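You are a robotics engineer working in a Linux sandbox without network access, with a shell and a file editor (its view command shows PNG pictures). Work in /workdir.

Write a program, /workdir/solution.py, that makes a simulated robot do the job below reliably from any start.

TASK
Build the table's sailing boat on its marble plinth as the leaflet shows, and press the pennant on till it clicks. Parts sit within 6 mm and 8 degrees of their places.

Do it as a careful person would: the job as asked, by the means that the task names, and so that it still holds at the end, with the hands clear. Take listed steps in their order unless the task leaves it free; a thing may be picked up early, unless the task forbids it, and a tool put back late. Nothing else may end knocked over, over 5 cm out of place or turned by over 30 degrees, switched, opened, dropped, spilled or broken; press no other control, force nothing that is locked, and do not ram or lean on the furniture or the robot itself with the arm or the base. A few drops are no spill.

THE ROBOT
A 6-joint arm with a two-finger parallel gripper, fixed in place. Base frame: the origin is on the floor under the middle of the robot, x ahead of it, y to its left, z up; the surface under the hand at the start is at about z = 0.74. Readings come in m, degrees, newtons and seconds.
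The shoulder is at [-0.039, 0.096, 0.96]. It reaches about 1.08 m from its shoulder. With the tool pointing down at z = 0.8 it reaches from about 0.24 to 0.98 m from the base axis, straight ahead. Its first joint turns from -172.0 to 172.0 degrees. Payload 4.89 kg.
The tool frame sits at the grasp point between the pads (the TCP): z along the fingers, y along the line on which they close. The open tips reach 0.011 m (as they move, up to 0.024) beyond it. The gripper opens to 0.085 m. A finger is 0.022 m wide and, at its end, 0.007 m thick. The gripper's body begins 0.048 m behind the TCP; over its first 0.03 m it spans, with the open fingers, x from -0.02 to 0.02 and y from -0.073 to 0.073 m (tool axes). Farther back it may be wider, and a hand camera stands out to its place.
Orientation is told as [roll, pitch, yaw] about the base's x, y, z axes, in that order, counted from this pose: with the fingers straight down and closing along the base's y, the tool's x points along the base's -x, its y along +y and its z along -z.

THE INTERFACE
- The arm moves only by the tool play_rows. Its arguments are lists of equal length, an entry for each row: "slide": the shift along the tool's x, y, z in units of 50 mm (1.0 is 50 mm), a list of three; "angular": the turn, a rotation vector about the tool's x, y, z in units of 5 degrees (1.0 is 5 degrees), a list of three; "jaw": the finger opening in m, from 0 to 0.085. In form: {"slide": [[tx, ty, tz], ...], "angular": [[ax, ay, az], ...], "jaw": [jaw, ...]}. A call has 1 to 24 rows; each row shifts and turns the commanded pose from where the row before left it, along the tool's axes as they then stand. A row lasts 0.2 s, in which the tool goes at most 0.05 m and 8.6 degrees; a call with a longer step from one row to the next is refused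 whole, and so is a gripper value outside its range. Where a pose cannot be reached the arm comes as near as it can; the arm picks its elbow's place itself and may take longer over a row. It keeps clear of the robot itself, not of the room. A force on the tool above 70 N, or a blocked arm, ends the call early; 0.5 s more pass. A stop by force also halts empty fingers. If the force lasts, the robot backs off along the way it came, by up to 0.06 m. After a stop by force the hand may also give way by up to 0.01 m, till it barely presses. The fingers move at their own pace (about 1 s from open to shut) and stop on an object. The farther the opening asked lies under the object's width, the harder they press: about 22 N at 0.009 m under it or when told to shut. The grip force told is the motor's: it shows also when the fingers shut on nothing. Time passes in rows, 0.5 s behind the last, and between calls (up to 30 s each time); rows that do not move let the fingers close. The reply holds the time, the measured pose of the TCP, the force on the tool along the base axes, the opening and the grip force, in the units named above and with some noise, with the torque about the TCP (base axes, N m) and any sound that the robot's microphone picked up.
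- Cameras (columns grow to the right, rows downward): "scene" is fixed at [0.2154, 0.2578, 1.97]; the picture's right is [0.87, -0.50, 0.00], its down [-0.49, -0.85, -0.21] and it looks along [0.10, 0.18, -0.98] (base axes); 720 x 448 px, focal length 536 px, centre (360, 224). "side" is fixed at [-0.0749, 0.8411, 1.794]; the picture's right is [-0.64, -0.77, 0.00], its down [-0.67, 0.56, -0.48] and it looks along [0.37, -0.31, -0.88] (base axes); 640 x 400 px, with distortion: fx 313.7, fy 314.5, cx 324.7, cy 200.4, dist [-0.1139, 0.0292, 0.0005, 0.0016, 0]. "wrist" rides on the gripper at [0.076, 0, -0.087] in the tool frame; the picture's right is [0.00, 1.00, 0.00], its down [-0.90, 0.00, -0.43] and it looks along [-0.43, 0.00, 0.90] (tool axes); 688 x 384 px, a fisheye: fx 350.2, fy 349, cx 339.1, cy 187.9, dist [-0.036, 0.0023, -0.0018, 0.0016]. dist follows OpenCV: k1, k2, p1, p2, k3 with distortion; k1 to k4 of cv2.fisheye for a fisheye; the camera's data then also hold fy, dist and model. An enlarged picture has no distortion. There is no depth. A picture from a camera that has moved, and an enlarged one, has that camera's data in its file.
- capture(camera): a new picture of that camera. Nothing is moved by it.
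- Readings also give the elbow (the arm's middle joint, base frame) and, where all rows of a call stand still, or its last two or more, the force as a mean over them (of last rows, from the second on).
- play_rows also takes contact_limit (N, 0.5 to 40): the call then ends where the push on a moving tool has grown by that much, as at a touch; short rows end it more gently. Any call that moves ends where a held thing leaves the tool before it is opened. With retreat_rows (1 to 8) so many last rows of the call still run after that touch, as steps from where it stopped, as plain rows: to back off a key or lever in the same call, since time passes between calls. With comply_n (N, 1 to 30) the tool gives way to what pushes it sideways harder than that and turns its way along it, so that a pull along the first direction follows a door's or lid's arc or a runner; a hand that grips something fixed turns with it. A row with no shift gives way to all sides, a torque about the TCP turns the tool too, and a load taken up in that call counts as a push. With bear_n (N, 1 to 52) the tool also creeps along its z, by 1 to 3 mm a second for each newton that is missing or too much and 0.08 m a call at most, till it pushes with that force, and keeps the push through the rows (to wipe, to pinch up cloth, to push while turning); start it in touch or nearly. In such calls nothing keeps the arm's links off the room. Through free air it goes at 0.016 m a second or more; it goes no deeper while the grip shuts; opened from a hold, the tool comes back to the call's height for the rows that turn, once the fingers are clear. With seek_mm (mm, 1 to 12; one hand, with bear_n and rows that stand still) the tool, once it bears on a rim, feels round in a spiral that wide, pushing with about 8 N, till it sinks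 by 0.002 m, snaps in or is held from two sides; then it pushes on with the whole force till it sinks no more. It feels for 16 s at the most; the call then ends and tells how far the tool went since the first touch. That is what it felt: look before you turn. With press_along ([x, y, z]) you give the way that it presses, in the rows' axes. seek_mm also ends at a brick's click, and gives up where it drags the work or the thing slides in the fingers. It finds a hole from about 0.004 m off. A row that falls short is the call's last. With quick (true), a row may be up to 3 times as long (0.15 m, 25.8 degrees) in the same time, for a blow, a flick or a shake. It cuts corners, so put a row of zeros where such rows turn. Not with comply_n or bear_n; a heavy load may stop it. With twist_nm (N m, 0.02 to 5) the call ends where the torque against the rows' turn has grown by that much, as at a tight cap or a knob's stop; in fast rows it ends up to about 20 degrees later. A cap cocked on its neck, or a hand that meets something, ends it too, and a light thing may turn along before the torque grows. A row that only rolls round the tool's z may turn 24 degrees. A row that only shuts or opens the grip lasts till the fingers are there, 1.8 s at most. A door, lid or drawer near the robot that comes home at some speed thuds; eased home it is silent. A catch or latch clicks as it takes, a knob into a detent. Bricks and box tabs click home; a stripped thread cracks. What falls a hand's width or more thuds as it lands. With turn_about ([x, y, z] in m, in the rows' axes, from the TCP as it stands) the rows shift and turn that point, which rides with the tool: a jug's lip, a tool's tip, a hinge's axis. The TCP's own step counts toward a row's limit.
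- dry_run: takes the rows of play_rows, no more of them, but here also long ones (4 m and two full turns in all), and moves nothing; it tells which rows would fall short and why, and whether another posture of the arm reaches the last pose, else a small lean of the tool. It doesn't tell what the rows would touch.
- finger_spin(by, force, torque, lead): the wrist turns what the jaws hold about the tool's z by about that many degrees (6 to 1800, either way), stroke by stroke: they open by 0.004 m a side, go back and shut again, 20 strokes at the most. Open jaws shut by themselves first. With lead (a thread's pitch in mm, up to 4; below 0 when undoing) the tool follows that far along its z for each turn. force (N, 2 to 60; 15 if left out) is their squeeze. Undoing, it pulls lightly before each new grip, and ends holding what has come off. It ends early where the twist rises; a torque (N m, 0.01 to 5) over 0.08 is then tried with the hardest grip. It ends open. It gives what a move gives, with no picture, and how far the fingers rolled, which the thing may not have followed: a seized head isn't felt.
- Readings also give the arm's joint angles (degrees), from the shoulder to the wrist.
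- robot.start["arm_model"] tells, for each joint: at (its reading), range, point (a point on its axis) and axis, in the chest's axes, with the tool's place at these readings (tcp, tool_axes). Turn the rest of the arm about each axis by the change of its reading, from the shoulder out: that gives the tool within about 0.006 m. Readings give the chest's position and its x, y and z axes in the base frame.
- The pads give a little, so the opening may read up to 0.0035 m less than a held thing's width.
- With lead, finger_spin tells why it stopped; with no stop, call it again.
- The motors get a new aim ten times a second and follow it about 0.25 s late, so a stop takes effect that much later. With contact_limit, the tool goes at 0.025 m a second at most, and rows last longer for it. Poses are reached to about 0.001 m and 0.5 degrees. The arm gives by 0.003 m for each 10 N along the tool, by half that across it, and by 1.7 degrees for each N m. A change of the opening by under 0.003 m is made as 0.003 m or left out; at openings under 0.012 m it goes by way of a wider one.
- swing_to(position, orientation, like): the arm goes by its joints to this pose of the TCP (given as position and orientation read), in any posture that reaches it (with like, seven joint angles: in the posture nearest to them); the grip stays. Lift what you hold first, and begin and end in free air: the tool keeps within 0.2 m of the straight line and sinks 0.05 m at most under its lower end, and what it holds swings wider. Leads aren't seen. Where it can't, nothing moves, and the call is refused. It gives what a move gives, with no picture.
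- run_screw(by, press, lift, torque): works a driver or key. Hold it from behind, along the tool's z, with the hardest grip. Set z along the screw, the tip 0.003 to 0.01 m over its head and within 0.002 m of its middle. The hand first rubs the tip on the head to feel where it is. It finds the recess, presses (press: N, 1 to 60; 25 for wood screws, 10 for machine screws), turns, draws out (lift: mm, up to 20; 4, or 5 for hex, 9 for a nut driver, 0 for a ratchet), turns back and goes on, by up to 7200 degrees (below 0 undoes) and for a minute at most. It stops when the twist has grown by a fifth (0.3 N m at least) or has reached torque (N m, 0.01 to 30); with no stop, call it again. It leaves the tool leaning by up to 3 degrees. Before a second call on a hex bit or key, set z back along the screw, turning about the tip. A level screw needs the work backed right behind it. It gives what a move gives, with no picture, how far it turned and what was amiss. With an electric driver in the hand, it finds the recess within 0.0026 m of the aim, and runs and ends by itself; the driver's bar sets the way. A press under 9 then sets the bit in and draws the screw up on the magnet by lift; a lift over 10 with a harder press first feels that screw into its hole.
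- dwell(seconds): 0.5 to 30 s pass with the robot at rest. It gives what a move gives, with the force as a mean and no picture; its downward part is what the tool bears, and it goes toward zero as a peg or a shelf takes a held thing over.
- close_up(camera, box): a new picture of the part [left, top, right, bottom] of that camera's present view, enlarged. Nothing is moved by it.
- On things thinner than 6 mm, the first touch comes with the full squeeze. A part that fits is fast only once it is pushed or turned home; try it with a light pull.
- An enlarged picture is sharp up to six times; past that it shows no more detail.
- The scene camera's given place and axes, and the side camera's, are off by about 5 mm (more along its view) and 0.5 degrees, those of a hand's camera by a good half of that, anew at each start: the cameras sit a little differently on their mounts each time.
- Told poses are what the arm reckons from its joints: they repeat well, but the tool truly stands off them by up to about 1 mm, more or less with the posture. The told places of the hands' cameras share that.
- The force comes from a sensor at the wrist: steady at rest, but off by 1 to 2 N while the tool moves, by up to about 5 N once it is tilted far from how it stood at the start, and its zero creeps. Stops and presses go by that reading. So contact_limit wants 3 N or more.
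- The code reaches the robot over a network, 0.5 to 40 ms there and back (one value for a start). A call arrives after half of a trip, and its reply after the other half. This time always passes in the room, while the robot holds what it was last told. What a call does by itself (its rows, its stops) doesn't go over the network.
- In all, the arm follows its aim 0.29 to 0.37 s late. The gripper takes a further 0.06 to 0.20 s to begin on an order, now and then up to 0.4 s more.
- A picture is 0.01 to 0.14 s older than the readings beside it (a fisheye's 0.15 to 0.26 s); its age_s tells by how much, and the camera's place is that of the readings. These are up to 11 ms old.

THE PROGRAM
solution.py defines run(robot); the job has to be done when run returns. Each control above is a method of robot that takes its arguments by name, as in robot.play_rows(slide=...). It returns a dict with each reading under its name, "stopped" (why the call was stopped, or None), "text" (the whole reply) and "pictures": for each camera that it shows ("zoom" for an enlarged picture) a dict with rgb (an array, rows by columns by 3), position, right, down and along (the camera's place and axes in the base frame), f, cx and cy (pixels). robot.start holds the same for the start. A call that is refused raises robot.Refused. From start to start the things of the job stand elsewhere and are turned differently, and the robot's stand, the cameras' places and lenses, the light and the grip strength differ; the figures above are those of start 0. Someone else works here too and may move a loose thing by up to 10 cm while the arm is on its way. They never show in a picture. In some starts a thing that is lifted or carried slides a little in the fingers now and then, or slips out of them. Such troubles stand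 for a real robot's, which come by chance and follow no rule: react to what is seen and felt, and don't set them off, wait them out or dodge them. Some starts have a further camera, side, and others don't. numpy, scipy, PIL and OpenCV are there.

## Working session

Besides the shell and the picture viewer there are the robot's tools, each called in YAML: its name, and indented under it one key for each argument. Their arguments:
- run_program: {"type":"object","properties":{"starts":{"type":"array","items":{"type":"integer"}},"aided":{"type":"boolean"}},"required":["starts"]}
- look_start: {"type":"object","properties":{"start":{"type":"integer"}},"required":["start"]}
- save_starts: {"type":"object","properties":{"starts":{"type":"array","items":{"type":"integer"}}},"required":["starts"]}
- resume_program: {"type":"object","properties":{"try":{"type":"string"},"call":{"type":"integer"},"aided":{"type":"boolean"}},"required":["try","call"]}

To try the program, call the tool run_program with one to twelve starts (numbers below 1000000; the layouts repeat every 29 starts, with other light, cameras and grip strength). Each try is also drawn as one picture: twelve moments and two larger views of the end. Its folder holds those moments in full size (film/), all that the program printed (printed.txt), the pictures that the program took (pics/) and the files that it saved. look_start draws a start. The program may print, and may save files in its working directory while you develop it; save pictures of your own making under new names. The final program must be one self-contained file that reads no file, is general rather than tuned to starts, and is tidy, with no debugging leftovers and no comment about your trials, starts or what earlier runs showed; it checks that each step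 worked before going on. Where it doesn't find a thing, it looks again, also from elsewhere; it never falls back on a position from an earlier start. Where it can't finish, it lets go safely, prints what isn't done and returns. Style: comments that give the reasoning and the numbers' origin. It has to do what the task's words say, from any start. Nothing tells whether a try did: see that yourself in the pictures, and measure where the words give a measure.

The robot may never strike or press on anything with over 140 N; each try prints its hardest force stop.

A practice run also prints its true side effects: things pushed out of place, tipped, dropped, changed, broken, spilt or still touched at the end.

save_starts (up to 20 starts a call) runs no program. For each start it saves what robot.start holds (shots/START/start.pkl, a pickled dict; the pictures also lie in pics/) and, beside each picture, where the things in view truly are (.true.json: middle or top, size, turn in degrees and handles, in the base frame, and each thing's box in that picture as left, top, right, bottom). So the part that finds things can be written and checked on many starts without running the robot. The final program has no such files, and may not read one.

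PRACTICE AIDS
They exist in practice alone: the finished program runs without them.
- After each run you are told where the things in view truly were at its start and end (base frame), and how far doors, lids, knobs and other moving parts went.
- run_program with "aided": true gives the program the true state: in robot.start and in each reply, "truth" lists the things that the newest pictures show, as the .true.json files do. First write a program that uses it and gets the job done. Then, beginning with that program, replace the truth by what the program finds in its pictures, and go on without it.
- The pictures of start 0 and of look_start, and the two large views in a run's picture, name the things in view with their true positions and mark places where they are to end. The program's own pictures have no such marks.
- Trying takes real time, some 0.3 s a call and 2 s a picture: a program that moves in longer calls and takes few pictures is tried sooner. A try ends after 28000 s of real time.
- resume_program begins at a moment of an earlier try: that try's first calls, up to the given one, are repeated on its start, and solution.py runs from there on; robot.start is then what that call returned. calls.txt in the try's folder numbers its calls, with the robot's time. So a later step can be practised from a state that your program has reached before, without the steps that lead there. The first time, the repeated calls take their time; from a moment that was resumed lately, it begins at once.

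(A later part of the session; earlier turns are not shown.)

```bash
cd /workdir; cat src/00_head.py src/10_geometry.py src/20_shapes.py src/25_parts.py
```

```text
import copy
from functools import cached_property, lru_cache
from itertools import chain, islice, product

import cv2
import numpy as np
from scipy.ndimage import gaussian_filter1d
from scipy.spatial import ConvexHull, cKDTree
from scipy.spatial.transform import Rotation

# --------------------------------------------------------------------------- geometry
# Poses are 4 x 4 matrices, lengths are metres, and angles are degrees.

UP = np.array([0.0, 0.0, 1.0])


def pose(position=(0, 0, 0), rotation=None):
    result = np.eye(4)
    result[:3, 3] = position
    if rotation is not None:
        result[:3, :3] = rotation
    return result


def turn(axis, degrees):
    """A pure rotation about "x", "y", "z" or a unit vector."""
    if isinstance(axis, str):
        axis = np.eye(3)["xyz".index(axis)]
    return pose(rotation=cv2.Rodrigues(np.radians(degrees) * np.asarray(axis, float))[0])


def nudge(step):
    """The pose for six numbers: a shift and a rotation vector in radians."""
    return pose(step[:3], cv2.Rodrigues(np.array(step[3:6], float))[0])


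def as_step(transform):
    """The inverse of nudge."""
    return np.r_[transform[:3, 3], Rotation.from_matrix(transform[:3, :3]).as_rotvec()]


def inverse(transform):
    back = transform[:3, :3].T
    return pose(-back @ transform[:3, 3], back)


def apply(transform, points):
    return np.asarray(points, float) @ transform[:3, :3].T + transform[:3, 3]


def shifted(transform, shift):
    """The same pose, moved along the base axes."""
    return pose(transform[:3, 3] + shift, transform[:3, :3])


def unit(vectors):
    vectors = np.asarray(vectors, float)
    return vectors / np.maximum(np.linalg.norm(vectors, axis=-1, keepdims=True), 1e-12)


def angle_between(first, second):
    return float(np.degrees(np.arccos(np.clip(unit(first) @ unit(second), -1, 1))))


def tipping(start, end):
    """The least rotation that takes one direction to another."""
    axis = np.cross(start, end)
    return turn(unit(axis) if np.linalg.norm(axis) > 1e-9 else "x", angle_between(start, end))


def difference(first, second):
    """The distance and the angle between two poses."""
    cosine = (np.trace(first[:3, :3].T @ second[:3, :3]) - 1) / 2
    return (float(np.linalg.norm(first[:3, 3] - second[:3, 3])),
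            float(np.degrees(np.arccos(np.clip(cosine, -1, 1)))))


def between(first, second, share):
    """The pose that lies the given share of the straight way from one pose to another."""
    swing = as_step(inverse(first) @ second)[3:] * share
    return pose(first[:3, 3] * (1 - share) + second[:3, 3] * share,
                first[:3, :3] @ cv2.Rodrigues(swing)[0])


def heading(transform):
    return float(np.degrees(np.arctan2(transform[1, 0], transform[0, 0])))


def levelled(transform):
    """The upright pose with the same place and heading."""
    return pose(transform[:3, 3]) @ turn("z", heading(transform))


# --------------------------------------------------------------------------- shapes
# Every thing is a union of painted convex solids, given by their corners in millimetres.

# The paints' median colours in pictures that are balanced so that the cloth has its colour.
PAINTS = {
    "table": (112, 150, 118), "wood": (181, 148, 94), "pine": (199, 177, 112),
    "brass": (174, 143, 76), "hole": (57, 62, 57), "blue": (102, 160, 185),
    "navy": (84, 115, 125), "red": (175, 103, 80), "orange": (180, 115, 84),
    "white": (238, 249, 214), "marble": (213, 223, 187), "hand": (44, 50, 46),
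}
PAINT = {name: index for index, name in enumerate(PAINTS)}


def box(x, y, z):
    return np.array([(a, b, c) for a in x for b in y for c in z], float)


def rounded_box(x, y, z, radius):
    """A box whose edges are rounded, with three facets to the quarter circle."""
    core = box(*[(low + radius, high - radius) for low, high in (x, y, z)])
    side, slant = radius, radius * np.sqrt(0.5)
    bumps = np.array([(side, 0, 0), (0, side, 0), (0, 0, side), (slant, slant, 0),
                      (slant, 0, slant), (0, slant, slant)])
    outward = np.sign(core - core.mean(0))
    return (core[:, None] + outward[:, None] * bumps).reshape(-1, 3)


def lathe(profile, x=0.0, sides=20):
    """An upright round solid at the given x, from (z, radius) pairs."""
    angles = np.arange(sides) * 2 * np.pi / sides
    return np.array([(x + r * np.cos(a), r * np.sin(a), z) for z, r in profile for a in angles])


def rod(start, end, radius, sides=12):
    start, end = np.array(start, float), np.array(end, float)
    along = unit(end - start)
    first = unit(np.cross(along, (0.3, 1.0, 0.0) if abs(along[1]) < 0.9 else (1.0, 0.0, 0.0)))
    angles = np.arange(sides)[:, None] * 2 * np.pi / sides
    ring = radius * (np.cos(angles) * first + np.sin(angles) * np.cross(along, first))
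    return np.vstack([start + ring, end + ring])


def plate(outline, thickness):
    """A flat piece in the boat's middle plane, from (x, z) corners."""
    return np.array([(x, y, z) for x, z in outline for y in (-thickness / 2, thickness / 2)])


def ring_pieces(radius, tube, count, sides=12):
    """A torus round z, as convex pieces."""
    around = np.arange(sides) * 2 * np.pi / sides
    reach, height = radius + tube * np.cos(around), tube * np.sin(around)
    cuts = [np.c_[reach * np.cos(a), reach * np.sin(a), height]
            for a in np.arange(count + 1) * 2 * np.pi / count]
    return [np.vstack(pair) for pair in zip(cuts, cuts[1:])]


def square_hole(x, y, z, width):
    """The mouth of a hole, as a dark patch that stands a hair above the surface."""
    return box((x - width / 2, x + width / 2), (y - width / 2, y + width / 2), (z + 0.01, z + 0.04))


class Shape:
    """Painted convex solids, with what is needed to cast rays and to draw outlines."""

    def __init__(self, solids):
        corners, planes, edges, self.first_plane = [], [], [], []
        volumes = []
        corner_count = plane_count = 0
        for number, (points, _) in enumerate(solids):
            hull = ConvexHull(points / 1000)
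            _, kept, face = np.unique(np.round(hull.equations, 5) + 0.0, axis=0,
                                      return_index=True, return_inverse=True)
            face = face.ravel() + plane_count
            for one, triangle in enumerate(hull.simplices):
                for opposite, other in enumerate(hull.neighbors[one]):
                    if face[one] < face[other]:
                        ends = np.delete(triangle, opposite) + corner_count
                        edges.append((*ends, face[one], face[other], number))
            self.first_plane.append(plane_count)
            corners.append(hull.points)
            planes.append(hull.equations[kept])
            volumes.append(hull.volume)
            corner_count += len(points)
            plane_count += len(kept)
        self.solids = corners
        self.first_corner = np.cumsum([0] + [len(points) for points in corners[:-1]])
        self.corners = np.vstack(corners)
        self.planes = np.vstack(planes)
        self.edges = np.array(edges)
        self.paints = np.array([PAINT[paint] for _, paint in solids])
        self.low, self.high = self.corners.min(0), self.corners.max(0)
        self.middle = (self.low + self.high) / 2
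        self.balance = np.average([points.mean(0) for points in corners], 0, volumes)
        self.radius = float(np.linalg.norm(self.corners - self.middle, axis=1).max())

    def cast(self, origin, rays):
        """For unit rays in the shape's frame: how far each goes, and which solid it meets."""
        reach, solid = np.full(len(rays), np.inf), np.zeros(len(rays), int)
        to_middle = self.middle - origin
        near = np.flatnonzero(to_middle @ to_middle - (rays @ to_middle) ** 2 < self.radius ** 2)
        gap = -(self.planes[:, :3] @ origin + self.planes[:, 3])
        for begin in range(0, len(near), 2000):
            chosen = near[begin:begin + 2000]
            slope = rays[chosen] @ self.planes[:, :3].T
            slope[slope == 0] = 1e-12
            meets = gap / slope
            enter = np.maximum.reduceat(np.where(slope < 0, meets, -np.inf), self.first_plane, 1)
            leave = np.minimum.reduceat(np.where(slope > 0, meets, np.inf), self.first_plane, 1)
            enter[(enter >= leave) | (enter < 0)] = np.inf
            reach[chosen], solid[chosen] = enter.min(1), enter.argmin(1)
        return reach, solid

    def rim(self, eye):
        """The edges that bound each solid as seen from a point in the shape's frame."""
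        facing = self.planes[:, :3] @ eye + self.planes[:, 3] > 0
        return self.edges[facing[self.edges[:, 2]] != facing[self.edges[:, 3]]]

    def on_floor(self, rotation):
        """The pose with this turn in which the shape rests on z = 0, its middle over the origin."""
        x, y, _ = apply(rotation, self.middle)
        return shifted(rotation, (-x, -y, -apply(rotation, self.corners)[:, 2].min()))

    def resting(self, down):
        """How the shape comes to rest when the given side is down: with its weight lowest."""
        faces = ConvexHull(self.corners).equations
        faces = faces[faces[:, :3] @ unit(down) > np.cos(np.radians(20))]
        return self.on_floor(tipping(faces[np.argmax(faces @ np.r_[self.balance, 1]), :3], -UP))

    @cached_property
    def cloud(self):
        """Points on the outside, about 3 mm apart (more on large things), for clearances."""
        return self.surface(max(0.003, self.radius / 35))

    @cached_property
    def fine_cloud(self):
        return self.surface(max(0.001, self.radius / 130))

    def surface(self, spacing):
        found = []
        for points in self.solids:
            for a, b, c in points[ConvexHull(points).simplices]:
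                steps = int(np.linalg.norm([b - a, c - a, c - b], axis=1).max() / spacing) + 1
                i, j = np.triu_indices(steps + 1)
                found.append(a + np.outer(i, b - a) / steps + np.outer(j - i, c - a) / steps)
        found = np.vstack(found)
        return found[np.unique(np.round(found / spacing), axis=0, return_index=True)[1]]


# --------------------------------------------------------------------------- the kit
# All sizes were measured in close-ups of the hand's camera. A part's frame has x toward the bow
# and z up; its origin lies on the axis of its tenon or hole, at the level that it is seated on.

TABLE = 0.74
HOLE = 8.6                # square holes; the 8 mm tenons have chamfers of 0.9 mm
TENON = 22.0              # how deep a tenon goes in
DECK_HOLES = {"rudder": -145, "mizzen": -100, "wheel": -68, "main sail": 16, "jib": 112}
SPARE_X = {"sail block": -50, "fittings block": -71}      # each block has one empty hole
DECK_HALF_WIDTHS = (20.0, 22.6, 24.7, 26.45, 27.75, 28.6, 29.0, 29.05, 28.8, 28.2, 27.05, 25.2,
                    22.5, 18.95, 14.4, 8.8, 2.0)          # every 20 mm from stern to bow


def tenon(top):
    return np.vstack([box((-4, 4), (-4, 4), (top, 1.5 - TENON)),
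                      box((-3.1, 3.1), (-3.1, 3.1), (-TENON,))]), "wood"


def plinth_solids():
    solids = [(rounded_box((-120, 120), (-50, 50), (0, 20), 1.5), "marble"),
              (box((-35, 35), (-50.4, -50), (3, 17)), "brass")]         # the name plate
    for x, radius in ((-50, 5.5), (50, 4.0)):       # the thick peg is the one toward the stern
        solids += [(lathe([(20, 13), (30, 13)], x), "brass"),
                   (lathe([(30, radius), (43, radius), (46, radius - 1.85)], x), "brass")]
    return solids


def hull_solids():
    def waterline(z, length, width):
        return np.array([(x * length, side * half * width, z) for side in (-1, 1)
                         for x, half in zip(range(-160, 161, 20), DECK_HALF_WIDTHS)])
    lines = [waterline(0, 1, 1), waterline(-0.3, 1, 1), waterline(-26.4, 0.93, 0.94),
             waterline(-46, 0.75, 0.63)]
    solids = [(np.vstack(lines[k:k + 2]), paint) for k, paint in enumerate(("wood", "white", "navy"))]
    solids += [(square_hole(x, 0, 0, HOLE), "hole") for x in DECK_HOLES.values()]
    return solids + [(lathe([(0, 4), (8.5, 4), (12, 2.3)], -28), "brass"),      # the cabin's peg
                     (lathe([(0, 6), (12.5, 6), (16, 4)], 70), "brass")]        # the bollard


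def wheel_solids():
    hub = np.array([-8.0, 0.0, 23.5])
    solids = [tenon(0), (rounded_box((-6, 6), (-6, 6), (0, 27.4), 0.9), "brass")]
    solids += [(piece[:, [2, 0, 1]] + hub, "wood") for piece in ring_pieces(12.55, 1.83, 16, 8)]
    for angle in np.arange(4) * np.pi / 4:
        spoke = 17 * np.array([0, np.cos(angle), np.sin(angle)])
        solids.append((rod(hub - spoke, hub + spoke, 1.13, 6), "wood"))
    return solids


def mast_solids(foot, top, boom, tack, clew, head, paint):
    """A round mast on a square tenon, with a boom (x, z, radius) and a triangular sail."""
    boom_end, boom_z, boom_radius = boom
    return [tenon(foot), (lathe([(foot, 5.47), (top, 5.47)]), "wood"),
            (rod((-4.5, 0, boom_z), (boom_end, 0, boom_z), boom_radius), "wood"),
            (plate([(-5.2, tack), (clew, tack), (-5.2, head)], 2.5), paint)]


def block_solids(spare_x):
    return [(box((-85, 85), (-60, 60), (0, 30)), "pine"), (square_hole(spare_x, -35, 30, HOLE), "hole")]


SOLIDS = {
    "plinth": plinth_solids(),
    "hull": hull_solids(),
    "cabin": [(box((-62, 16), (-18, 18), (0, 20)), "blue")]
    + [(square_hole(x, 0, z, 10.3), "hole") for x, z in ((0, 20), (0, -0.05), (-44, -0.05))],
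    "lifebuoy": [(piece + (0, 0, 5.3), "white" if k // 3 % 2 else "red")
                 for k, piece in enumerate(ring_pieces(12.75, 5.3, 24, 14))],
    "wheel": wheel_solids(),
    "rudder": [tenon(-0.4), (rounded_box((-34, 8), (-6, 6), (-0.4, 15), 1.4), "wood"),
               (plate([(-20, -0.4), (-34, -0.4), (-45.9, -28), (-20, -28)], 4.2), "navy")],
    "mizzen": mast_solids(22.8, 115.0, (-63.9, 34.0, 2.9), 37.3, -60.4, 110.3, "blue"),
    "jib": [tenon(28), (rod((20.5, 0, 24.3), (-78.2, 0, 141.7), 2.07), "wood"),
            (plate([(18.6, 24.4), (-73.8, 28.1), (-77.9, 140.5)], 2.4), "orange")],
    "main sail": mast_solids(41.1, 165.0, (-99.9, 50.1, 2.9), 53.4, -96.6, 160.7, "white")
    + [(lathe([(165, 3.2), (176.3, 3.2), (178, 2.1)]), "brass")],
    "pennant": [(lathe([(0, 7.5), (18.7, 7.5), (22, 5.45)]), "brass"),
                (plate([(-7, 3.2), (-7, 19.6), (-41, 11.85)], 2.0), "red")],
    **{block: block_solids(x) for block, x in SPARE_X.items()},
    "leaflet": [(np.vstack([box((-210, 210), (-97, 50), (0,)), box((-210, 210), (53,), (265,)),
                            box((-130, 130), (97,), (0,))]), "white")],
}
SHAPES = {name: Shape(solids) for name, solids in SOLIDS.items()}

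# The sides that a thing can lie on; the most usual one comes first.
BOTTOM, TOP, PORT, STARBOARD, BOW, STERN = -UP, UP, (0, 1, 0), (0, -1, 0), (1, 0, 0), (-1, 0, 0)
DOWN_SIDES = {
    "hull": [BOTTOM, (0, 1, -0.2), (0, -1, -0.2), TOP],
    "cabin": [BOTTOM, TOP, PORT, STARBOARD],
    "wheel": [BOW, STERN, PORT, STARBOARD],
    "rudder": [PORT, STARBOARD, (0.2, 0, -1), TOP, BOW],
    "mizzen": [PORT, STARBOARD], "jib": [PORT, STARBOARD], "main sail": [PORT, STARBOARD],
    "pennant": [BOTTOM, TOP, (-0.2, 1, 0), (-0.2, -1, 0)],
}
RESTS = {name: [shape.resting(side) for side in DOWN_SIDES.get(name, [BOTTOM])]
         for name, shape in SHAPES.items()}
```

```bash
cd /workdir; cat src/30_hand.py src/32_arm_model.py src/40_fit.py
```

```text
def finger_reach(jaw):
    """How far the tips stand beyond the TCP. They swing on links, from 0.011 m when open to
    0.024 m when shut, and an arc of radius 0.057 m passes through these two figures."""
    sine = jaw / 2 / 0.057 - 0.096
    return 0.024 - 0.057 * (1 - np.sqrt(1 - sine ** 2))


@lru_cache(maxsize=None)
def hand_shape(jaw_mm):
    """The hand as its camera sees it, a little too large, to mask what it hides."""
    half, tip = jaw_mm / 2, finger_reach(jaw_mm / 1000) * 1000
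    solids = [box((-39, 39), (-40, 40), (-140, -62))]
    for side in (-1, 1):
        flip = (1, side, 1)
        solids.append(box((-12.5, 12.5), (half - 0.5, half + 9), (tip - 40, tip + 1.5)) * flip)
        solids.append(np.vstack([box((-15, 15), (half + 4, half + 14), (tip - 20,)),
                                 box((-16, 16), (half - 2, half + 32), (tip - 58, tip - 40))]) * flip)
        solids.append(np.vstack([box((-21, 21), (half - 2, half + 14), (tip - 46, tip - 34)),
                                 box((-21, 21), (4, 22), (-85, -70))]) * flip)
        solids.append(np.vstack([box((-15, 15), (half + 15, half + 33), (tip - 58, tip - 42)),
                                 box((-15, 15), (30, 70), (-100, -80))]) * flip)
    return Shape([(points, "hand") for points in solids])


# The arm's sizes, from the axes and points in robot.start["arm_model"].
SHOULDER = np.array([0.06, 0.0, 0.96])
UPPER_ARM, FOREARM, WRIST_OUT, WRIST_ON, WRIST_TO_TCP = 0.425, 0.392, 0.134, 0.1, 0.2421
# The hand's camera in the tool frame, as the task gives it; the columns are right, down, along.
CAMERA = pose((0.076, 0, -0.087)) @ turn("y", -25.5) @ turn("z", 90)
LINK_RADII = np.array([0.085, 0.07, 0.075, 0.055, 0.06, 0.06, 0.044])     # read off pictures
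LINK_BALLS = (3, 10, 3, 12, 5, 4, 7)
# The joints' ranges with a reserve. The elbow and the wrist also keep away from their stretched
# postures, in which a short row would need a long swing. The first two joints are limited by
# the robot's body behind the shoulder, whose extent was mapped with dry_run.
JOINT_LOW = np.array([-88, -30, 14, -50, 25, -171])
JOINT_HIGH = np.array([118, 105, 155, 255, 146, 171])


def joints_for(tool):
    """The six joint angles for a pose of the TCP, in the elbow-up posture; None if out of reach."""
    along = tool[:3, 2]
    wrist = tool[:3, 3] - WRIST_TO_TCP * along - SHOULDER
    out = np.hypot(wrist[0], wrist[1])
    if out < WRIST_OUT + 0.05:
        return None
    base = np.arctan2(wrist[1], wrist[0]) - np.arcsin(WRIST_OUT / out)
    ahead = np.array([np.cos(base), np.sin(base), 0.0])
    sideways = np.arcsin(np.clip(along[0] * ahead[1] - along[1] * ahead[0], -1, 1))
    pitch = np.arctan2(-along @ ahead, -along[2])
    reach = wrist @ ahead - WRIST_ON * np.cos(pitch)
    rise = wrist[2] + WRIST_ON * np.sin(pitch)
    cosine = (reach ** 2 + rise ** 2 - UPPER_ARM ** 2 - FOREARM ** 2) / (2 * UPPER_ARM * FOREARM)
    if abs(cosine) > 1:
        return None
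    elbow = np.arccos(cosine)
    lift = np.arctan2(reach, rise) - np.arctan2(FOREARM * np.sin(elbow), UPPER_ARM + FOREARM * cosine)
    rest = np.sin(pitch) * UP - np.cos(pitch) * ahead
    roll = np.arctan2(-tool[:3, 1] @ rest, tool[:3, 0] @ rest)
    joints = np.degrees([base, lift, elbow, lift + elbow - pitch, np.pi / 2 + sideways, roll])
    if joints[0] > 108 + 3.6 * joints[1]:     # turned left and leaning back, the arm meets the body
        return None
    return joints if np.all((joints >= JOINT_LOW) & (joints <= JOINT_HIGH)) else None


def posture(joints):
    """The pose of the TCP, and the corners of the arm's middle line from shoulder to hand."""
    base, lift, elbow, bend, swivel, roll = np.radians(joints)
    ahead = np.array([np.cos(base), np.sin(base), 0.0])
    left = np.array([-ahead[1], ahead[0], 0.0])
    pitch = lift + elbow - bend
    onward = np.cos(pitch) * ahead - np.sin(pitch) * UP
    down = -np.cos(pitch) * UP - np.sin(pitch) * ahead
    along = down * np.sin(swivel) + left * np.cos(swivel)
    across = left * np.sin(swivel) - down * np.cos(swivel)
    axes = np.array([np.sin(roll) * across - np.cos(roll) * onward,
                     np.cos(roll) * across + np.sin(roll) * onward, along]).T
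    knee = SHOULDER + UPPER_ARM * (np.sin(lift) * ahead + np.cos(lift) * UP)
    cuff = knee + FOREARM * (np.sin(lift + elbow) * ahead + np.cos(lift + elbow) * UP)
    wrist = cuff + WRIST_OUT * left + WRIST_ON * onward
    out = WRIST_OUT * left
    line = np.array([SHOULDER, SHOULDER + out, knee + out, knee, cuff, cuff + out, wrist,
                     wrist + 0.135 * along])
    return pose(wrist + WRIST_TO_TCP * along, axes), line


def arm_balls(line):
    """The arm as balls along its middle line: their middles and radii, from shoulder to hand."""
    link = np.repeat(np.arange(len(LINK_BALLS)), LINK_BALLS)
    share = np.concatenate([np.linspace(0, 1, count) for count in LINK_BALLS])[:, None]
    return line[link] * (1 - share) + line[link + 1] * share, LINK_RADII[link]


BOX_DOUBT = np.array([0, 0, 0, 1, 2, 2, 3, 3, 3]) / 1000      # only the fingers' ends are known exactly


@lru_cache(maxsize=None)
def hand_boxes(jaw_mm):
    """Boxes round the hand in the tool frame: their middles and half sizes, for the side y > 0."""
    half, tip = jaw_mm / 2, finger_reach(jaw_mm / 1000) * 1000
    spans = np.array([
        [(-11, 11), (half, half + 7.5), (tip - 38, tip)],           # the pad
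        [(-8, 8), (half, half + 11), (tip - 38, tip - 7)],          # its backing, in two steps
        [(-8, 8), (half, half + 16), (tip - 38, tip - 15)],
        [(-14, 14), (half, half + 24), (tip - 52, tip - 28)],       # the knuckles
        [(-20, 20), (min(half, half / 2 + 6), half + 31), (tip - 72, tip - 38)],
        [(-20, 20), (-64, 64), (-102, -48)],                        # the palm and the links
        [(60, 104), (-17, 17), (-122, -77)],                        # the camera
        [(30, 75), (-8, 8), (-146, -100)],                          # its bracket
        [(-58, -30), (-18, 18), (-137, -83)],                       # the box at the back
    ], float) / 1000
    return spans.mean(2), np.ptp(spans, axis=2) / 2


# --------------------------------------------------------------------------- fitting outlines

def tone(rgb):
    """Colours as two log ratios, which shadows hardly change, and a weakened brightness."""
    logs = np.log(np.asarray(rgb, np.float32) + 8)
    return np.stack([logs[..., 0] - logs[..., 1], logs[..., 2] - logs[..., 1],
                     0.35 * logs.mean(-1)], -1)


TONES = tone(list(PAINTS.values()))


class Picture:
    """An undistorted picture; `mount` is the pose of the camera as the robot tells it."""

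    def __init__(self, data, tool=None, jaw=None):
        self.rgb = np.asarray(data["rgb"])[..., :3].astype(np.float32)
        axes = np.array([data["right"], data["down"], data["along"]], float).T
        self.mount = pose(data["position"], Rotation.from_matrix(axes).as_matrix())
        self.camera = self.mount
        self.focus = float(data["f"])
        # The told centre counts from the picture's corner, array indices from a pixel's middle.
        self.centre = np.array([data["cx"], data["cy"]], float) - 0.5
        self.size = np.array(self.rgb.shape[1::-1])
        self.tool = tool
        self.hidden = np.zeros(self.rgb.shape[:2], bool)
        self.hand = [] if tool is None else [(hand_shape(round(jaw * 1000)), tool)]

    @property
    def eye(self):
        return self.camera[:3, 3]

    @cached_property
    def green(self):
        """The pixels that show the table's cloth."""
        tones = tone(cv2.blur(self.rgb, (3, 3)))
        return (tones[..., 0] < -0.08) & (tones[..., 1] < 0.02) & (tones[..., :2].sum(-1) < -0.25)

    def reduced(self, scale):
        """The same picture with fewer pixels, and with its colour cast judged by the cloth."""
        small = copy.copy(self)
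        small.rgb = cv2.resize(self.rgb, None, fx=scale, fy=scale, interpolation=cv2.INTER_AREA)
        small.size = np.array(small.rgb.shape[1::-1])
        small.hidden = cv2.resize(self.hidden.astype(np.float32), small.size,
                                  interpolation=cv2.INTER_AREA) > 0
        small.focus, small.centre = self.focus * scale, (self.centre + 0.5) * scale - 0.5
        green = self.green & ~self.hidden
        if green.mean() > 0.03:       # shadows and glare are local, so the cloth nearby counts most
            cloth = cv2.resize(np.dstack([self.rgb * green[..., None], green]), (36, 36),
                               interpolation=cv2.INTER_AREA)
            cloth = cv2.GaussianBlur(cloth, (0, 0), 1.5) + 0.05 * cloth.mean((0, 1))
            small.rgb *= PAINTS["table"] / cv2.resize(cloth[..., :3] / cloth[..., 3:], small.size)
        return small

    def project(self, points, camera=None):
        local = apply(inverse(self.camera if camera is None else camera), points)
        return local[..., :2] / np.maximum(local[..., 2:], 1e-4) * self.focus + self.centre

    def rays(self, pixels):
        flat = (np.asarray(pixels, float) - self.centre) / self.focus
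        return unit(np.c_[flat, np.ones(len(flat))]) @ self.camera[:3, :3].T

    def at_height(self, pixels, height):
        """Where the rays through these pixels meet a level plane."""
        rays = self.rays(pixels)
        return self.eye + rays * (height - self.eye[2]) / np.minimum(rays[:, 2:], -1e-3)

    def contains(self, pixels, border=0):
        return np.all((pixels >= border) & (pixels <= self.size - 1 - border), axis=-1)

    def sample(self, pixels, image=None):
        """Colours at a two-dimensional array of pixel places."""
        return cv2.remap(self.rgb if image is None else image, pixels.astype(np.float32), None,
                         cv2.INTER_LINEAR, borderMode=cv2.BORDER_REPLICATE)

    def trace(self, pixels, bodies):
        return trace(self.eye, self.rays(pixels), bodies)


def trace(eye, rays, bodies):
    """What rays meet among (shape, place) pairs: the distance, the body, its solid, its paint."""
    reach = np.full(len(rays), np.inf)
    body, solid = np.full(len(rays), -1), np.zeros(len(rays), int)
    paint = np.full(len(rays), PAINT["table"])
    for number, (shape, place) in enumerate(bodies):
        far, which = shape.cast(apply(inverse(place), eye), rays @ place[:3, :3])
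        nearer = far < reach
        reach[nearer], body[nearer], solid[nearer] = far[nearer], number, which[nearer]
        paint[nearer] = shape.paints[which[nearer]]
    return reach, body, solid, paint


def in_sight(eye, points, bodies):
    """The share of the points that none of the bodies hides."""
    reach = trace(eye, unit(points - eye), bodies)[0]
    return float(np.mean(reach > np.linalg.norm(points - eye, axis=1) - 0.002))


class Outline:
    """Points on the visible paint borders of a shape, and where one picture shows them."""

    def __init__(self, picture, shape, place, others=(), count=500):
        self.picture = picture
        edges = shape.rim(apply(inverse(place), picture.eye))
        ends = apply(place, shape.corners[edges[:, :2]])
        in_front = np.all((ends - picture.eye) @ picture.camera[:3, 2] > 0.01, axis=1)
        edges, ends = edges[in_front], ends[in_front]
        flat = picture.project(ends)
        lengths = np.minimum(np.linalg.norm(flat[:, 1] - flat[:, 0], axis=1), 3000) + 1e-9
        total = np.r_[0, np.cumsum(lengths)]
        marks = np.arange(1.0, total[-1], np.clip(total[-1] / (2 * count), 2.0, 8.0))
        index = np.searchsorted(total, marks) - 1
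        share = ((marks - total[index]) / lengths[index])[:, None]
        edges, flat = edges[index], flat[index]
        points = shape.corners[edges[:, 0]] * (1 - share) + shape.corners[edges[:, 1]] * share
        pixels = picture.project(apply(place, points))
        normals = unit(flat[:, 1] - flat[:, 0])[:, ::-1] * (1, -1)

        # A ray to each side of a point tells whether it is in sight, and between which paints.
        keep = picture.contains(pixels, 4)
        keep[keep] = ~picture.hidden[tuple(pixels[keep].astype(int).T[::-1])]
        edges, share, points, pixels, normals = (
            array[keep] for array in (edges, share, points, pixels, normals))
        bodies = [(shape, place), *others]
        sides = [picture.trace(pixels + 1.2 * sign * normals, bodies) for sign in (-1, 1)]
        own = [(body == 0) & (solid == edges[:, 4]) for _, body, solid, _ in sides]
        normals[own[1]] *= -1
        inside = shape.paints[edges[:, 4]]
        outside = np.where(own[1], sides[0][3], sides[1][3])
        beyond = np.where(own[1], sides[0][0], sides[1][0])
        distance = np.linalg.norm(apply(place, points) - picture.eye, axis=1)
        contrast = TONES[outside] - TONES[inside]
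        # Wood before wood shows only by its shading, and only where there is a gap behind it.
        faint = np.linalg.norm(contrast, axis=1) < 0.2
        keep = ((own[0] != own[1]) & (outside != PAINT["hand"])
                & (beyond > distance + np.where(faint, 0.004, -0.0012)))
        self.edges, self.share, self.points = edges[keep], share[keep], points[keep]
        self.pixels, self.normals = pixels[keep], normals[keep]
        self.contrast, self.faint = contrast[keep], faint[keep]
        self.scale = distance[keep] / picture.focus
        self.found = self.pixels
        self.weight = np.zeros(len(self.points))

    def search(self, width):
        """Looks for each border up to `width` metres to either side of where it should be."""
        count = len(self.points)
        if count == 0:
            return self
        span = max(3.0, width / np.median(self.scale))
        step = max(0.5, span / 40)
        offsets = np.arange(-span - 3, span + 3.01, step)
        lines = self.pixels[:, None] + offsets[:, None] * self.normals[:, None]
        along = (self.normals[:, ::-1] * (1, -1))[:, None]
        colours = sum(self.picture.sample(lines + k * along) for k in (-1.5, 0, 1.5)) / 3
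        colours = gaussian_filter1d(colours, max(1.0, 0.7 / step), axis=1, mode="nearest")
        lag = max(1, round(1.5 / step))
        change = tone(np.roll(colours, -lag, 1)) - tone(np.roll(colours, lag, 1))
        size = np.maximum(np.linalg.norm(self.contrast, axis=1), 0.2)
        match = np.einsum("nsc,nc->ns", change, self.contrast / size[:, None] ** 2)
        match[self.faint] = np.linalg.norm(change[self.faint], axis=2) / 0.2
        score = np.minimum(match, 0.35 + 0.3 * match) * (1 - 0.6 * (offsets / span) ** 2)
        score[:, np.abs(offsets) > span] = 0
        score[~self.picture.contains(lines, 2)] = 0
        rows, best = np.arange(count), np.clip(score.argmax(1), 2 * lag, len(offsets) - 2 * lag - 1)

        # Ratios shift a blurred border toward its dark side; the plain colours' slope does not.
        jump = unit(colours[rows, best + lag] - colours[rows, best - lag])
        slope = np.einsum("nsc,nc->ns", np.gradient(colours, axis=1), jump)
        peak = np.where(np.abs(np.arange(len(offsets)) - best[:, None]) <= lag, slope, -1).argmax(1)
        peak = np.clip(peak, 1, len(offsets) - 2)
        before, top, after = (slope[rows, peak + k] for k in (-1, 0, 1))
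        fine = np.clip((after - before) / np.maximum(2 * (2 * top - before - after), 1e-6), -1, 1)
        self.found = self.pixels + (offsets[peak] + fine * step)[:, None] * self.normals
        self.weight = np.clip((match[rows, best] - 0.1) / 0.25, 0, 1)
        self.weight[self.faint] *= 0.4 if width <= 0.001 else 0.0
        return self

    def misfit(self, place, camera=None):
        """How far, in metres, each point lies off its border with the shape at this place."""
        pixels = self.picture.project(apply(place, self.points), camera)
        return np.sum((pixels - self.found) * self.normals, axis=1) * self.scale


def refine(outlines, misfits, step, spread, width):
    """Robust least squares: the step that makes `misfits(step)` small, given its prior spread."""
    weight = np.concatenate([outline.weight for outline in outlines])
    tolerance = np.maximum(width / 5, np.concatenate([outline.scale for outline in outlines]) / 2)
    # Neighbouring points err alike, so eight of them count as one reading, good to 0.1 mm at best.
    weight = weight / 8 / np.maximum(tolerance, 1e-4) ** 2
    for _ in range(3):
        misfit = misfits(step)
        slopes = np.array([misfits(step + 1e-6 * way) - misfit for way in np.eye(len(step))]) / 1e-6
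        weighted = slopes * weight / (1 + (misfit / tolerance) ** 2) ** 2
        step = step - np.linalg.solve(weighted @ slopes.T + np.diag(spread ** -2.0),
                                      weighted @ misfit + step / spread ** 2)
    return step


def narrowing(width):
    """Search widths from the given one down to 0.6 mm; the first is used twice, to get near."""
    return np.r_[width, np.geomspace(width, 0.0006, 1 + int(np.ceil(np.log2(width / 0.0006))))]


def spreads(shift, swing):
    """Six standard deviations, from millimetres and degrees."""
    return np.r_[np.broadcast_to(shift, 3) / 1000, np.radians(np.broadcast_to(swing, 3))]


def fit(pictures, shape, place, spread, others=(), width=0.004, frame=None):
    """Moves a shape till its outline lies on the borders in the pictures.

    `spread` tells how far it may be expected to move, along and about the axes of `frame` (the
    base axes at the shape's middle, if none is given). Returns the new place, and the share of
    the outline that the pictures bear out.
    """
    frame = pose(apply(place, shape.middle)) if frame is None else frame
    local = inverse(frame) @ place
    step = np.zeros(6)

    def misfits(trial):
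        moved = frame @ nudge(trial) @ local
        return np.concatenate([outline.misfit(moved) for outline in outlines])

    for reach in narrowing(width):
        outlines = [Outline(picture, shape, place, [*others, *picture.hand]).search(reach)
                    for picture in pictures]
        step = refine(outlines, misfits, step, spread, reach)
        place = frame @ nudge(step) @ local
    return place, agreement(outlines, place)


def agreement(outlines, place):
    """The share of the clear outline points whose border was found where it belongs."""
    good = total = 0.0
    for outline in outlines:
        close = np.abs(outline.misfit(place)) < np.maximum(0.0004, outline.scale)
        good += np.sum((outline.weight * close)[~outline.faint])
        total += np.sum(~outline.faint)
    return good / (total + 10)        # a handful of points proves nothing


def calibrate(pictures, bodies, camera_spread, body_spread=None):
    """Finds how a camera truly sits on its mount, from its pictures of well-known shapes.

    With `body_spread`, the first body's place is refined too. Returns the camera's correction,
    that place, and the share of the outlines that the pictures bear out.
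    """
    shape, start = bodies[0]
    frame = pose(apply(start, shape.middle))
    # Each picture may be off by a little of its own, as the arm's told poses are.
    spread = np.r_[camera_spread, spreads(1e-6, 1e-6) if body_spread is None else body_spread,
                   np.tile(spreads(0.3, 0.04), len(pictures))]
    step = np.zeros(len(spread))

    def unpack(trial):
        correction, move, *own = map(nudge, trial.reshape(-1, 6))
        places = [frame @ move @ inverse(frame) @ start] + [place for _, place in bodies[1:]]
        return places, [picture.mount @ correction @ one for picture, one in zip(pictures, own)]

    def misfits(trial):
        places, cameras = unpack(trial)
        return np.concatenate([outline.misfit(places[body], cameras[view])
                               for outline, (view, body) in zip(outlines, pairs)])

    pairs = list(np.ndindex(len(pictures), len(bodies)))
    for reach in narrowing(0.016):
        places, cameras = unpack(step)
        moved = [(body[0], place) for body, place in zip(bodies, places)]
        for picture, camera in zip(pictures, cameras):
            picture.camera = camera
        outlines = [Outline(pictures[view], *moved[body],
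                            [*moved[:body], *moved[body + 1:], *pictures[view].hand]).search(reach)
                    for view, body in pairs]
        step = refine(outlines, misfits, step, spread, reach)
    quality = np.mean([agreement([outline], places[body]) for outline, (_, body) in zip(outlines, pairs)])
    return nudge(step[:6]), unpack(step)[0][0], quality
```

```bash
cd /workdir; cat src/45_search.py src/50_room.py src/55_arm.py
```

```text
# --------------------------------------------------------------------------- searching

TONE_SPREAD = np.array([0.11, 0.12, 0.16])      # how much a paint's tone varies with the light


class Evidence:
    """How much better each paint explains each pixel than the things that are known already."""

    def __init__(self, picture, known, radius, distance):
        # About 22 pixels to a thing's radius show its form and keep the search quick.
        self.picture = picture.reduced(min(1.0, 22 * distance / picture.focus / radius))
        columns, rows = self.picture.size
        pixels = np.indices((columns, rows)).T.reshape(-1, 2)
        bodies = [*known, *picture.hand]
        _, body, _, paint = self.picture.trace(pixels, bodies)
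        paint = paint.reshape(rows, columns)
        # Nothing is read from the hand, nor from the leaflet, whose drawings show the very parts.
        unread = [k for k, (other, _) in enumerate(bodies) if other is SHAPES["leaflet"]]
        blind = np.isin(body, unread).reshape(rows, columns) | (paint == PAINT["hand"])
        self.seen = ~(grown(blind, 1) | self.picture.hidden)

        tones = tone(self.picture.rgb)
        match = np.array([np.exp(-0.5 * np.sum(((tones - one) / TONE_SPREAD) ** 2, -1) ** 0.7)
                          for one in TONES], np.float32)
        # A known thing's border may lie a pixel or two off, so its paint counts a little farther.
        expected = np.max([match[k] * grown(paint == k, 2 if k else 0) for k in np.unique(paint)], 0)
        expected = np.maximum(expected, match[0])
        self.gain = (match - expected) * self.seen
        self.strange = np.maximum(self.gain[:-1].max(0), 0)

    def stencil(self, shape, place, zoom=2):
        """The paints that the shape shows at a place (-1 for none), and the first pixel's place."""
        points = apply(place, shape.corners)
        pixels = self.picture.project(points)
        first = np.floor(pixels.min(0)).astype(int) - 4
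        size = np.minimum(np.ceil(pixels.max(0)).astype(int) + 5 - first, 400)
        canvas = np.zeros(size[::-1] * zoom, np.uint8)
        corners = np.split(((pixels - first) * zoom * 8).clip(0, 1e5).astype(np.int32),
                           shape.first_corner[1:])
        for k in np.argsort(np.maximum.reduceat(points[:, 2], shape.first_corner)):     # top last
            cv2.fillConvexPoly(canvas, cv2.convexHull(corners[k]), int(shape.paints[k]) + 1, shift=3)
        return canvas[::zoom, ::zoom].astype(int) - 1, first

    def scores(self, shape, place, reach):
        """The score for each shift of the shape by up to `reach` pixels, and the pixels it shows.

        A pixel counts for the shape if its paint explains it. Unexplained pixels close round the
        shape count against it, since it then covers only a piece of something else.
        """
        paints, first = self.stencil(shape, place)
        covered = paints >= 0
        layers = [(self.gain[k], paints == k) for k in np.unique(paints[covered])]
        layers.append((self.strange, -0.7 * (grown(covered, 3) & ~grown(covered, 1))))
        first, size = first - reach, np.array(paints.shape[::-1]) + 2 * reach
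        total = sum(cv2.matchTemplate(window(layer, first, size), mask.astype(np.float32),
                                      cv2.TM_CCORR) for layer, mask in layers)
        return total, window(self.seen, first + reach, size - 2 * reach)[covered]

    def presence(self, shape, place, reach=1):
        """The mean score of the shape's visible pixels, and the share of them that is visible.

        The score is 0.3 to 0.7 where the thing is, and negative over bare cloth.
        """
        total, seen = self.scores(shape, place, reach)
        return float(total.max() / (seen.sum() + 5)), float(seen.mean())

    def shows_paint(self, shape):
        """Whether there is enough unexplained paint of the shape's colours to be a part of it."""
        return np.sum(self.gain[np.unique(shape.paints)].max(0) > 0.25) > 40

    def spots(self, shape, count):
        """The pixels round which most of the shape's paints are found."""
        found = np.maximum(self.gain[np.unique(shape.paints)].max(0), 0)
        radius = shape.radius * self.picture.focus / (self.picture.eye[2] - TABLE)
        found = cv2.GaussianBlur(found, (0, 0), radius / 3)
        peaks = []
        for _ in range(count):
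            pixel = cv2.minMaxLoc(found)[3]
            peaks.append(pixel)
            cv2.circle(found, pixel, int(radius) + 1, 0, -1)
        return np.array(peaks)

    def search(self, shape, rests, spot, reach, step):
        """Tries the shape near a spot on its support, lying in each way and at each heading.

        Returns (score, place) pairs.
        """
        picture, found = self.picture, []
        reach = int(reach * picture.focus / np.linalg.norm(spot - picture.eye)) + 2
        for rest in rests:
            for yaw in range(0, 360, step):
                place = pose(spot) @ turn("z", yaw) @ rest
                _, score, _, shift = cv2.minMaxLoc(self.scores(shape, place, reach)[0])
                middle = apply(place, shape.middle)
                moved = picture.at_height([picture.project(middle) + shift - reach], middle[2])[0]
                found.append((score, shifted(place, moved - middle)))
        return found


def search_in_space(evidences, shape, spot, reach):
    """Tries a shape near a spot at any turn, in views from several sides: (score, place) pairs."""
    found = []
    for rotation in Rotation.random(1500, 0).as_matrix():       # one lies within 20 degrees of any turn
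        place = pose(spot, rotation) @ pose(-shape.middle)
        total, across, pulls = 0.0, [], []
        for evidence in evidences:
            picture = evidence.picture
            pixels = int(reach * picture.focus / np.linalg.norm(spot - picture.eye)) + 1
            _, score, _, shift = cv2.minMaxLoc(evidence.scores(shape, place, pixels)[0])
            ray = picture.rays([picture.project(spot) + shift - pixels])[0]
            total += score
            across.append(np.eye(3) - np.outer(ray, ray))
            pulls.append(across[-1] @ picture.eye)
        middle = np.linalg.solve(sum(across), sum(pulls))       # where the rays come nearest
        miss = np.linalg.norm(across[0] @ middle - pulls[0])
        found.append((total / (1 + (miss / 0.005) ** 2), shifted(place, middle - spot)))
    return found


def leading(found, shape, count, apart=25):
    """The best-scoring places, leaving out those that differ little from a better one."""
    kept = []
    for _, place in sorted(found, key=lambda pair: -pair[0]):
        centred = place @ pose(shape.middle)
        gaps = [difference(centred, other @ pose(shape.middle)) for other in kept]
        if all(shift > shape.radius / 2 or swing > apart for shift, swing in gaps):
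            kept.append(place)
            if len(kept) == count:
                break
    return kept


def grown(mask, pixels):
    return cv2.dilate(mask.astype(np.uint8), np.ones((2 * pixels + 1,) * 2, np.uint8)) > 0


def window(image, first, size):
    """A piece of an image, with zeros where it lies outside."""
    shift = np.array([[1, 0, -first[0]], [0, 1, -first[1]]], np.float32)
    return cv2.warpAffine(image.astype(np.float32, copy=False), shift, tuple(map(int, size)),
                          flags=cv2.INTER_NEAREST)


def arm_mask(picture, joints, jaw):
    """The pixels of a fixed camera's picture that the robot may hide."""
    tool, line = posture(joints)
    middles, radii = arm_balls(line)
    boxes, halves = hand_boxes(round(jaw * 1000))
    column = SHOULDER - np.outer(np.arange(0, 0.3, 0.1), UP)
    middles = np.vstack([middles, column, apply(tool, boxes), apply(tool, boxes * (1, -1, 1))])
    radii = np.r_[radii, [0.1] * len(column), np.tile(np.minimum(np.linalg.norm(halves, axis=1), 0.05), 2)]
    mask = np.zeros(picture.hidden.shape, np.uint8)
    for middle, radius in zip(middles, radii):
        away = middle - picture.eye
        depth = away @ picture.camera[:3, 2]
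        if depth > 0.1:       # a ball looks larger toward the picture's edge
            size = (radius + 0.01) * picture.focus * np.linalg.norm(away) / depth ** 2
            cv2.circle(mask, tuple(map(int, picture.project(middle))), int(size), 1, -1)
    return mask > 0


def table_outline(picture):
    """The corners of the cloth as far as a fixed camera's picture shows it."""
    green = cv2.morphologyEx((picture.green & ~picture.hidden).astype(np.uint8), cv2.MORPH_OPEN,
                             np.ones((5, 5), np.uint8))
    _, labels, sizes, _ = cv2.connectedComponentsWithStats(green)
    large = 1 + np.flatnonzero(sizes[1:, cv2.CC_STAT_AREA] > 0.15 * sizes[1:, cv2.CC_STAT_AREA].max())
    return cv2.convexHull(cv2.findNonZero(np.isin(labels, large).astype(np.uint8)))[:, 0]


# --------------------------------------------------------------------------- keeping clear

FAR = 0.04        # gaps wider than this need not be known


def hand_gap(points, jaw):
    """How near points, given in the tool frame, come to the hand."""
    middles, halves = hand_boxes(round(jaw * 1000))
    x, y, z = points.T
    points = points[(z < 0.024 + FAR) & (z > -0.15 - FAR) & (np.abs(x - 0.023) < 0.081 + FAR)
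                    & (np.abs(y) < 0.074 + FAR)]
    if len(points) == 0:
        return FAR
    points[:, 1] = np.abs(points[:, 1])
    outside = np.maximum(np.abs(points[:, None] - middles.astype(np.float32))
                         - halves.astype(np.float32), 0)
    gaps = np.sqrt(np.einsum("pbk,pbk->pb", outside, outside).min(0))
    return float((gaps - BOX_DOUBT).min())


def box_heights(tools, jaw):
    """The height of the lowest corner of each of the hand's boxes, for one or many tool poses."""
    middles, halves = hand_boxes(round(jaw * 1000))
    up = tools[..., 2, :3].copy()
    up[..., 1] = -np.abs(up[..., 1])
    return tools[..., 2, 3:] + up @ middles.T - np.abs(up) @ halves.T - BOX_DOUBT


class Room:
    """The free space above a floor and round some bodies, for an arm with a given hand."""

    def __init__(self, bodies, floor=TABLE):
        clouds = [apply(place, shape.cloud) for shape, place in bodies]
        points = np.vstack([np.zeros((1, 3)), *[cloud[cloud[:, 2] > floor + 0.001] for cloud in clouds]])
        self.points, self.floor = points.astype(np.float32), floor
        self.tree = cKDTree(points, balanced_tree=False, compact_nodes=False)

    def gap(self, joints, jaw, load=None, floor=True):
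        """The least gap left by the arm, the hand, and a load given as points in the tool frame."""
        tool, line = posture(joints)
        balls, radii = arm_balls(line)
        frame = tool.astype(np.float32)
        gaps = [FAR, hand_gap((self.points - frame[:3, 3]) @ frame[:3, :3], jaw)]
        away = np.minimum(self.tree.query(balls, distance_upper_bound=0.11)[0], balls[:, 2] - TABLE)
        gaps.append((away - radii).min())
        # The camera stands out far enough to meet the forearm.
        lens = apply(tool, CAMERA[:3, 3])
        gaps.append(np.linalg.norm(balls[:sum(LINK_BALLS[:5])] - lens, axis=1).min() - 0.08)
        if floor:
            gaps.append(box_heights(tool, jaw).min() - self.floor)
        if load is not None:
            points = apply(tool, load)
            gaps += [self.tree.query(points, distance_upper_bound=FAR)[0].min() - 0.001,
                     points[:, 2].min() - self.floor]
        return min(gaps)

    def path(self, start, goal, jaw, load=None):
        """Tool poses, a row apart, that lead from one posture to another; None if there is no way.

        The way is straight in the joints, or goes by postures above its two ends. Near an end it
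        may be as tight as the end itself is.
        """
        ends = [(posture(joints)[0], self.gap(joints, jaw, load)) for joints in (start, goal)]
        lever = 0.12 if load is None else max(0.12, np.linalg.norm(load, axis=1).max())

        def apart(first, second):
            shift, swing = difference(first, second)
            return shift + np.radians(swing) * lever

        def leg(first, second, margin):
            rows, share, tool = [], 0.0, posture(first)[0]
            while share < 1:
                here = first + (second - first) * share
                gap = self.gap(here, jaw, load)
                if gap < min(margin, *[own - 0.001 + 0.08 * apart(tool, end) for end, own in ends]):
                    return None
                # Rows are shorter where it is tight, and within the limits of 0.05 m and 8.6 degrees.
                probe = posture(here + (second - first) * 0.01)[0]
                shift, swing = difference(tool, probe)
                pace = max(shift / 0.043, swing / 7.5, apart(tool, probe) / (2.2 * max(gap, 0.002) ** 1.15))
                share = min(1.0, share + 0.01 / max(pace, 1e-6))
                tool = posture(first + (second - first) * share)[0]
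                rows.append(tool)
            return rows

        ways = sorted(product(lifted(start), lifted(goal)),
                      key=lambda pair: travel(start, pair[0]) + travel(*pair) + travel(pair[1], goal))
        for margin in (0.025, 0.012, 0.005):
            legs = {}
            for way in ways:
                rows = []
                for first, second in ((start, way[0]), (way[1], goal), way):
                    key = first.tobytes() + second.tobytes()
                    if key not in legs:
                        legs[key] = [] if first is second else leg(first, second, margin)
                    if legs[key] is None:
                        break
                    rows.append(legs[key] + legs[key][-1:])       # a rest keeps the corner sharp
                else:
                    return (rows[0] + rows[2] + rows[1])[:-1]
        return None


def travel(first, second):
    """Roughly how many metres the hand goes from one posture to another."""
    return float(np.linalg.norm(np.radians(second - first) * (0.6, 0.6, 0.45, 0.25, 0.25, 0.12)))


def lifted(joints):
    """A posture, and others above it or behind its tool, drawn in where they are out of reach."""
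    tool = posture(joints)[0]
    upright = pose(tool[:3, 3]) @ tipping(tool[:3, 2], -UP) @ pose(rotation=tool[:3, :3])
    inward = unit((SHOULDER - tool[:3, 3]) * (1, 1, 0))
    wanted = [shifted(tool, height * UP) for height in (0.04, 0.09, 0.16, 0.25)]
    wanted += [tool @ pose((0, 0, -0.08)), shifted(tool, 0.1 * inward + 0.04 * UP)]
    wanted += [shifted(upright, height * UP) for height in (0.15, 0.3)]
    found = [joints]
    for one in wanted:
        options = (joints_for(shifted(one, inward * way)) for way in np.arange(0, 0.4, 0.03))
        found += islice((option for option in options if option is not None), 1)
    return found


# --------------------------------------------------------------------------- driving the arm

OPEN = 0.085


class Trouble(Exception):
    """A step did not work out; whoever catches this looks again and tries anew."""


class Hopeless(Exception):
    """There is nothing left to try."""


class Arm:
    """Turns poses into rows. Rows add up on the commanded pose, so `aim` keeps track of that."""

    def __init__(self, robot):
        self.robot = robot
        self.reply = robot.start
        self.aim = self.tool
        self.jaw = min(self.width, OPEN)
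        self.still = True
        self.clicks = 0
        self.part = None          # the name of the part that it holds
        self.hold = None          # the tool's pose in that part's frame

    @property
    def tool(self):
        """The measured pose of the TCP."""
        rotation = Rotation.from_euler("xyz", self.reply["orientation"], degrees=True).as_matrix()
        return pose(self.reply["position"], rotation * (-1, 1, -1))

    @property
    def joints(self):
        return np.delete(self.reply["joint angles"], 2)       # the third reading is no joint

    @property
    def width(self):
        return max(0.0, self.reply["grip_width"])

    @property
    def held_place(self):
        return self.tool @ inverse(self.hold)

    @property
    def load(self):
        """The held part's points in the tool frame, if there is one."""
        return apply(inverse(self.hold), SHAPES[self.part].cloud) if self.part else None

    def carried(self, tool):
        """The held part as a body, with the tool at the given pose."""
        return [(SHAPES[self.part], tool @ inverse(self.hold))] if self.part else []

    def check_held(self):
        if self.part and self.width < 0.0012:       # the thinnest piece of the kit is a 2 mm flag
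            name, self.part = self.part, None
            raise Trouble(f"the {name} has slipped out of the fingers")

    def play(self, poses, **options):
        """Goes through the poses, a row each. Returns why it stopped early, or None."""
        rows = []
        for last, one in zip([self.aim, *poses], poses):        # a row takes 0.05 m and 8.6 degrees
            shift, swing = difference(last, one)
            count = int(max(shift / 0.049, swing / 8.4)) + 1
            rows += [between(last, one, (k + 1) / count) for k in range(count)]
        for begin in range(0, len(rows), 24):
            chunk = [self.aim, *rows[begin:begin + 24]]
            steps = np.array([as_step(inverse(a) @ b) for a, b in zip(chunk, chunk[1:])])
            self.reply = self.robot.play_rows(slide=(steps[:, :3] / 0.05).tolist(),
                                              angular=(np.degrees(steps[:, 3:]) / 5).tolist(),
                                              jaw=[float(self.jaw)] * len(steps), **options)
            self.aim, self.still = chunk[-1], False
            self.clicks += "click" in self.reply["text"].lower()
            stopped = self.reply["stopped"] or ("out of reach" in self.reply["text"] and "fell short")
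            if stopped:
                # A touch leaves the commanded turn as it was; other stops take over the measured one.
                touch = "on the row's line" in stopped and not np.any(np.abs(steps[:, 3:]) > 1e-4)
                self.aim = pose(self.tool[:3, 3], (self.aim if touch else self.tool)[:3, :3])
                return stopped
        return None

    def straight(self, target, row=0.02, **options):
        """Goes straight to a commanded pose, in rows of at most the given length."""
        shift, swing = difference(self.aim, target)
        count = int(max(shift / row, swing / min(7.0, row * 500))) + 1
        return self.play([between(self.aim, target, (k + 1) / count) for k in range(count)], **options)

    def slide(self, shift, row=0.02, **options):
        return self.straight(shifted(self.aim, shift), row, **options)

    def reach(self, target, row=0.01):
        """Brings the measured pose to the target; the joints' play leaves it up to 0.5 mm off."""
        self.straight(target, row)
        for _ in range(3):
            error = as_step(inverse(self.tool) @ target)
            if np.linalg.norm(error[:3]) < 0.0003 and np.degrees(np.linalg.norm(error[3:])) < 0.5:
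                break
            self.straight(self.aim @ nudge(0.8 * error), row)

    def go(self, room, target, opening=OPEN):
        """Goes to a pose by a free way; empty fingers take their new opening on the way."""
        if not self.part:
            self.jaw = opening
        goal = joints_for(target)
        rows = goal is not None and room.path(self.joints, goal, max(self.jaw, self.width), self.load)
        if not rows:
            raise Trouble("there is no free way for the arm")
        stopped = self.play(rows)
        self.check_held()
        if stopped:
            raise Trouble(f"the arm {stopped}")

    def grip(self, opening):
        self.jaw = float(np.clip(opening, 0, OPEN))
        self.play([self.aim])

    def rest(self):
        """Lets the arm come to rest, since a picture is up to 0.26 s older than its readings."""
        if not self.still:
            self.feel()

    def feel(self):
        """The force on the tool at rest. Its zero depends on the tilt, so only changes count."""
        self.reply, self.still = self.robot.dwell(seconds=0.5), True
        return np.array(self.reply["mean force"])
```

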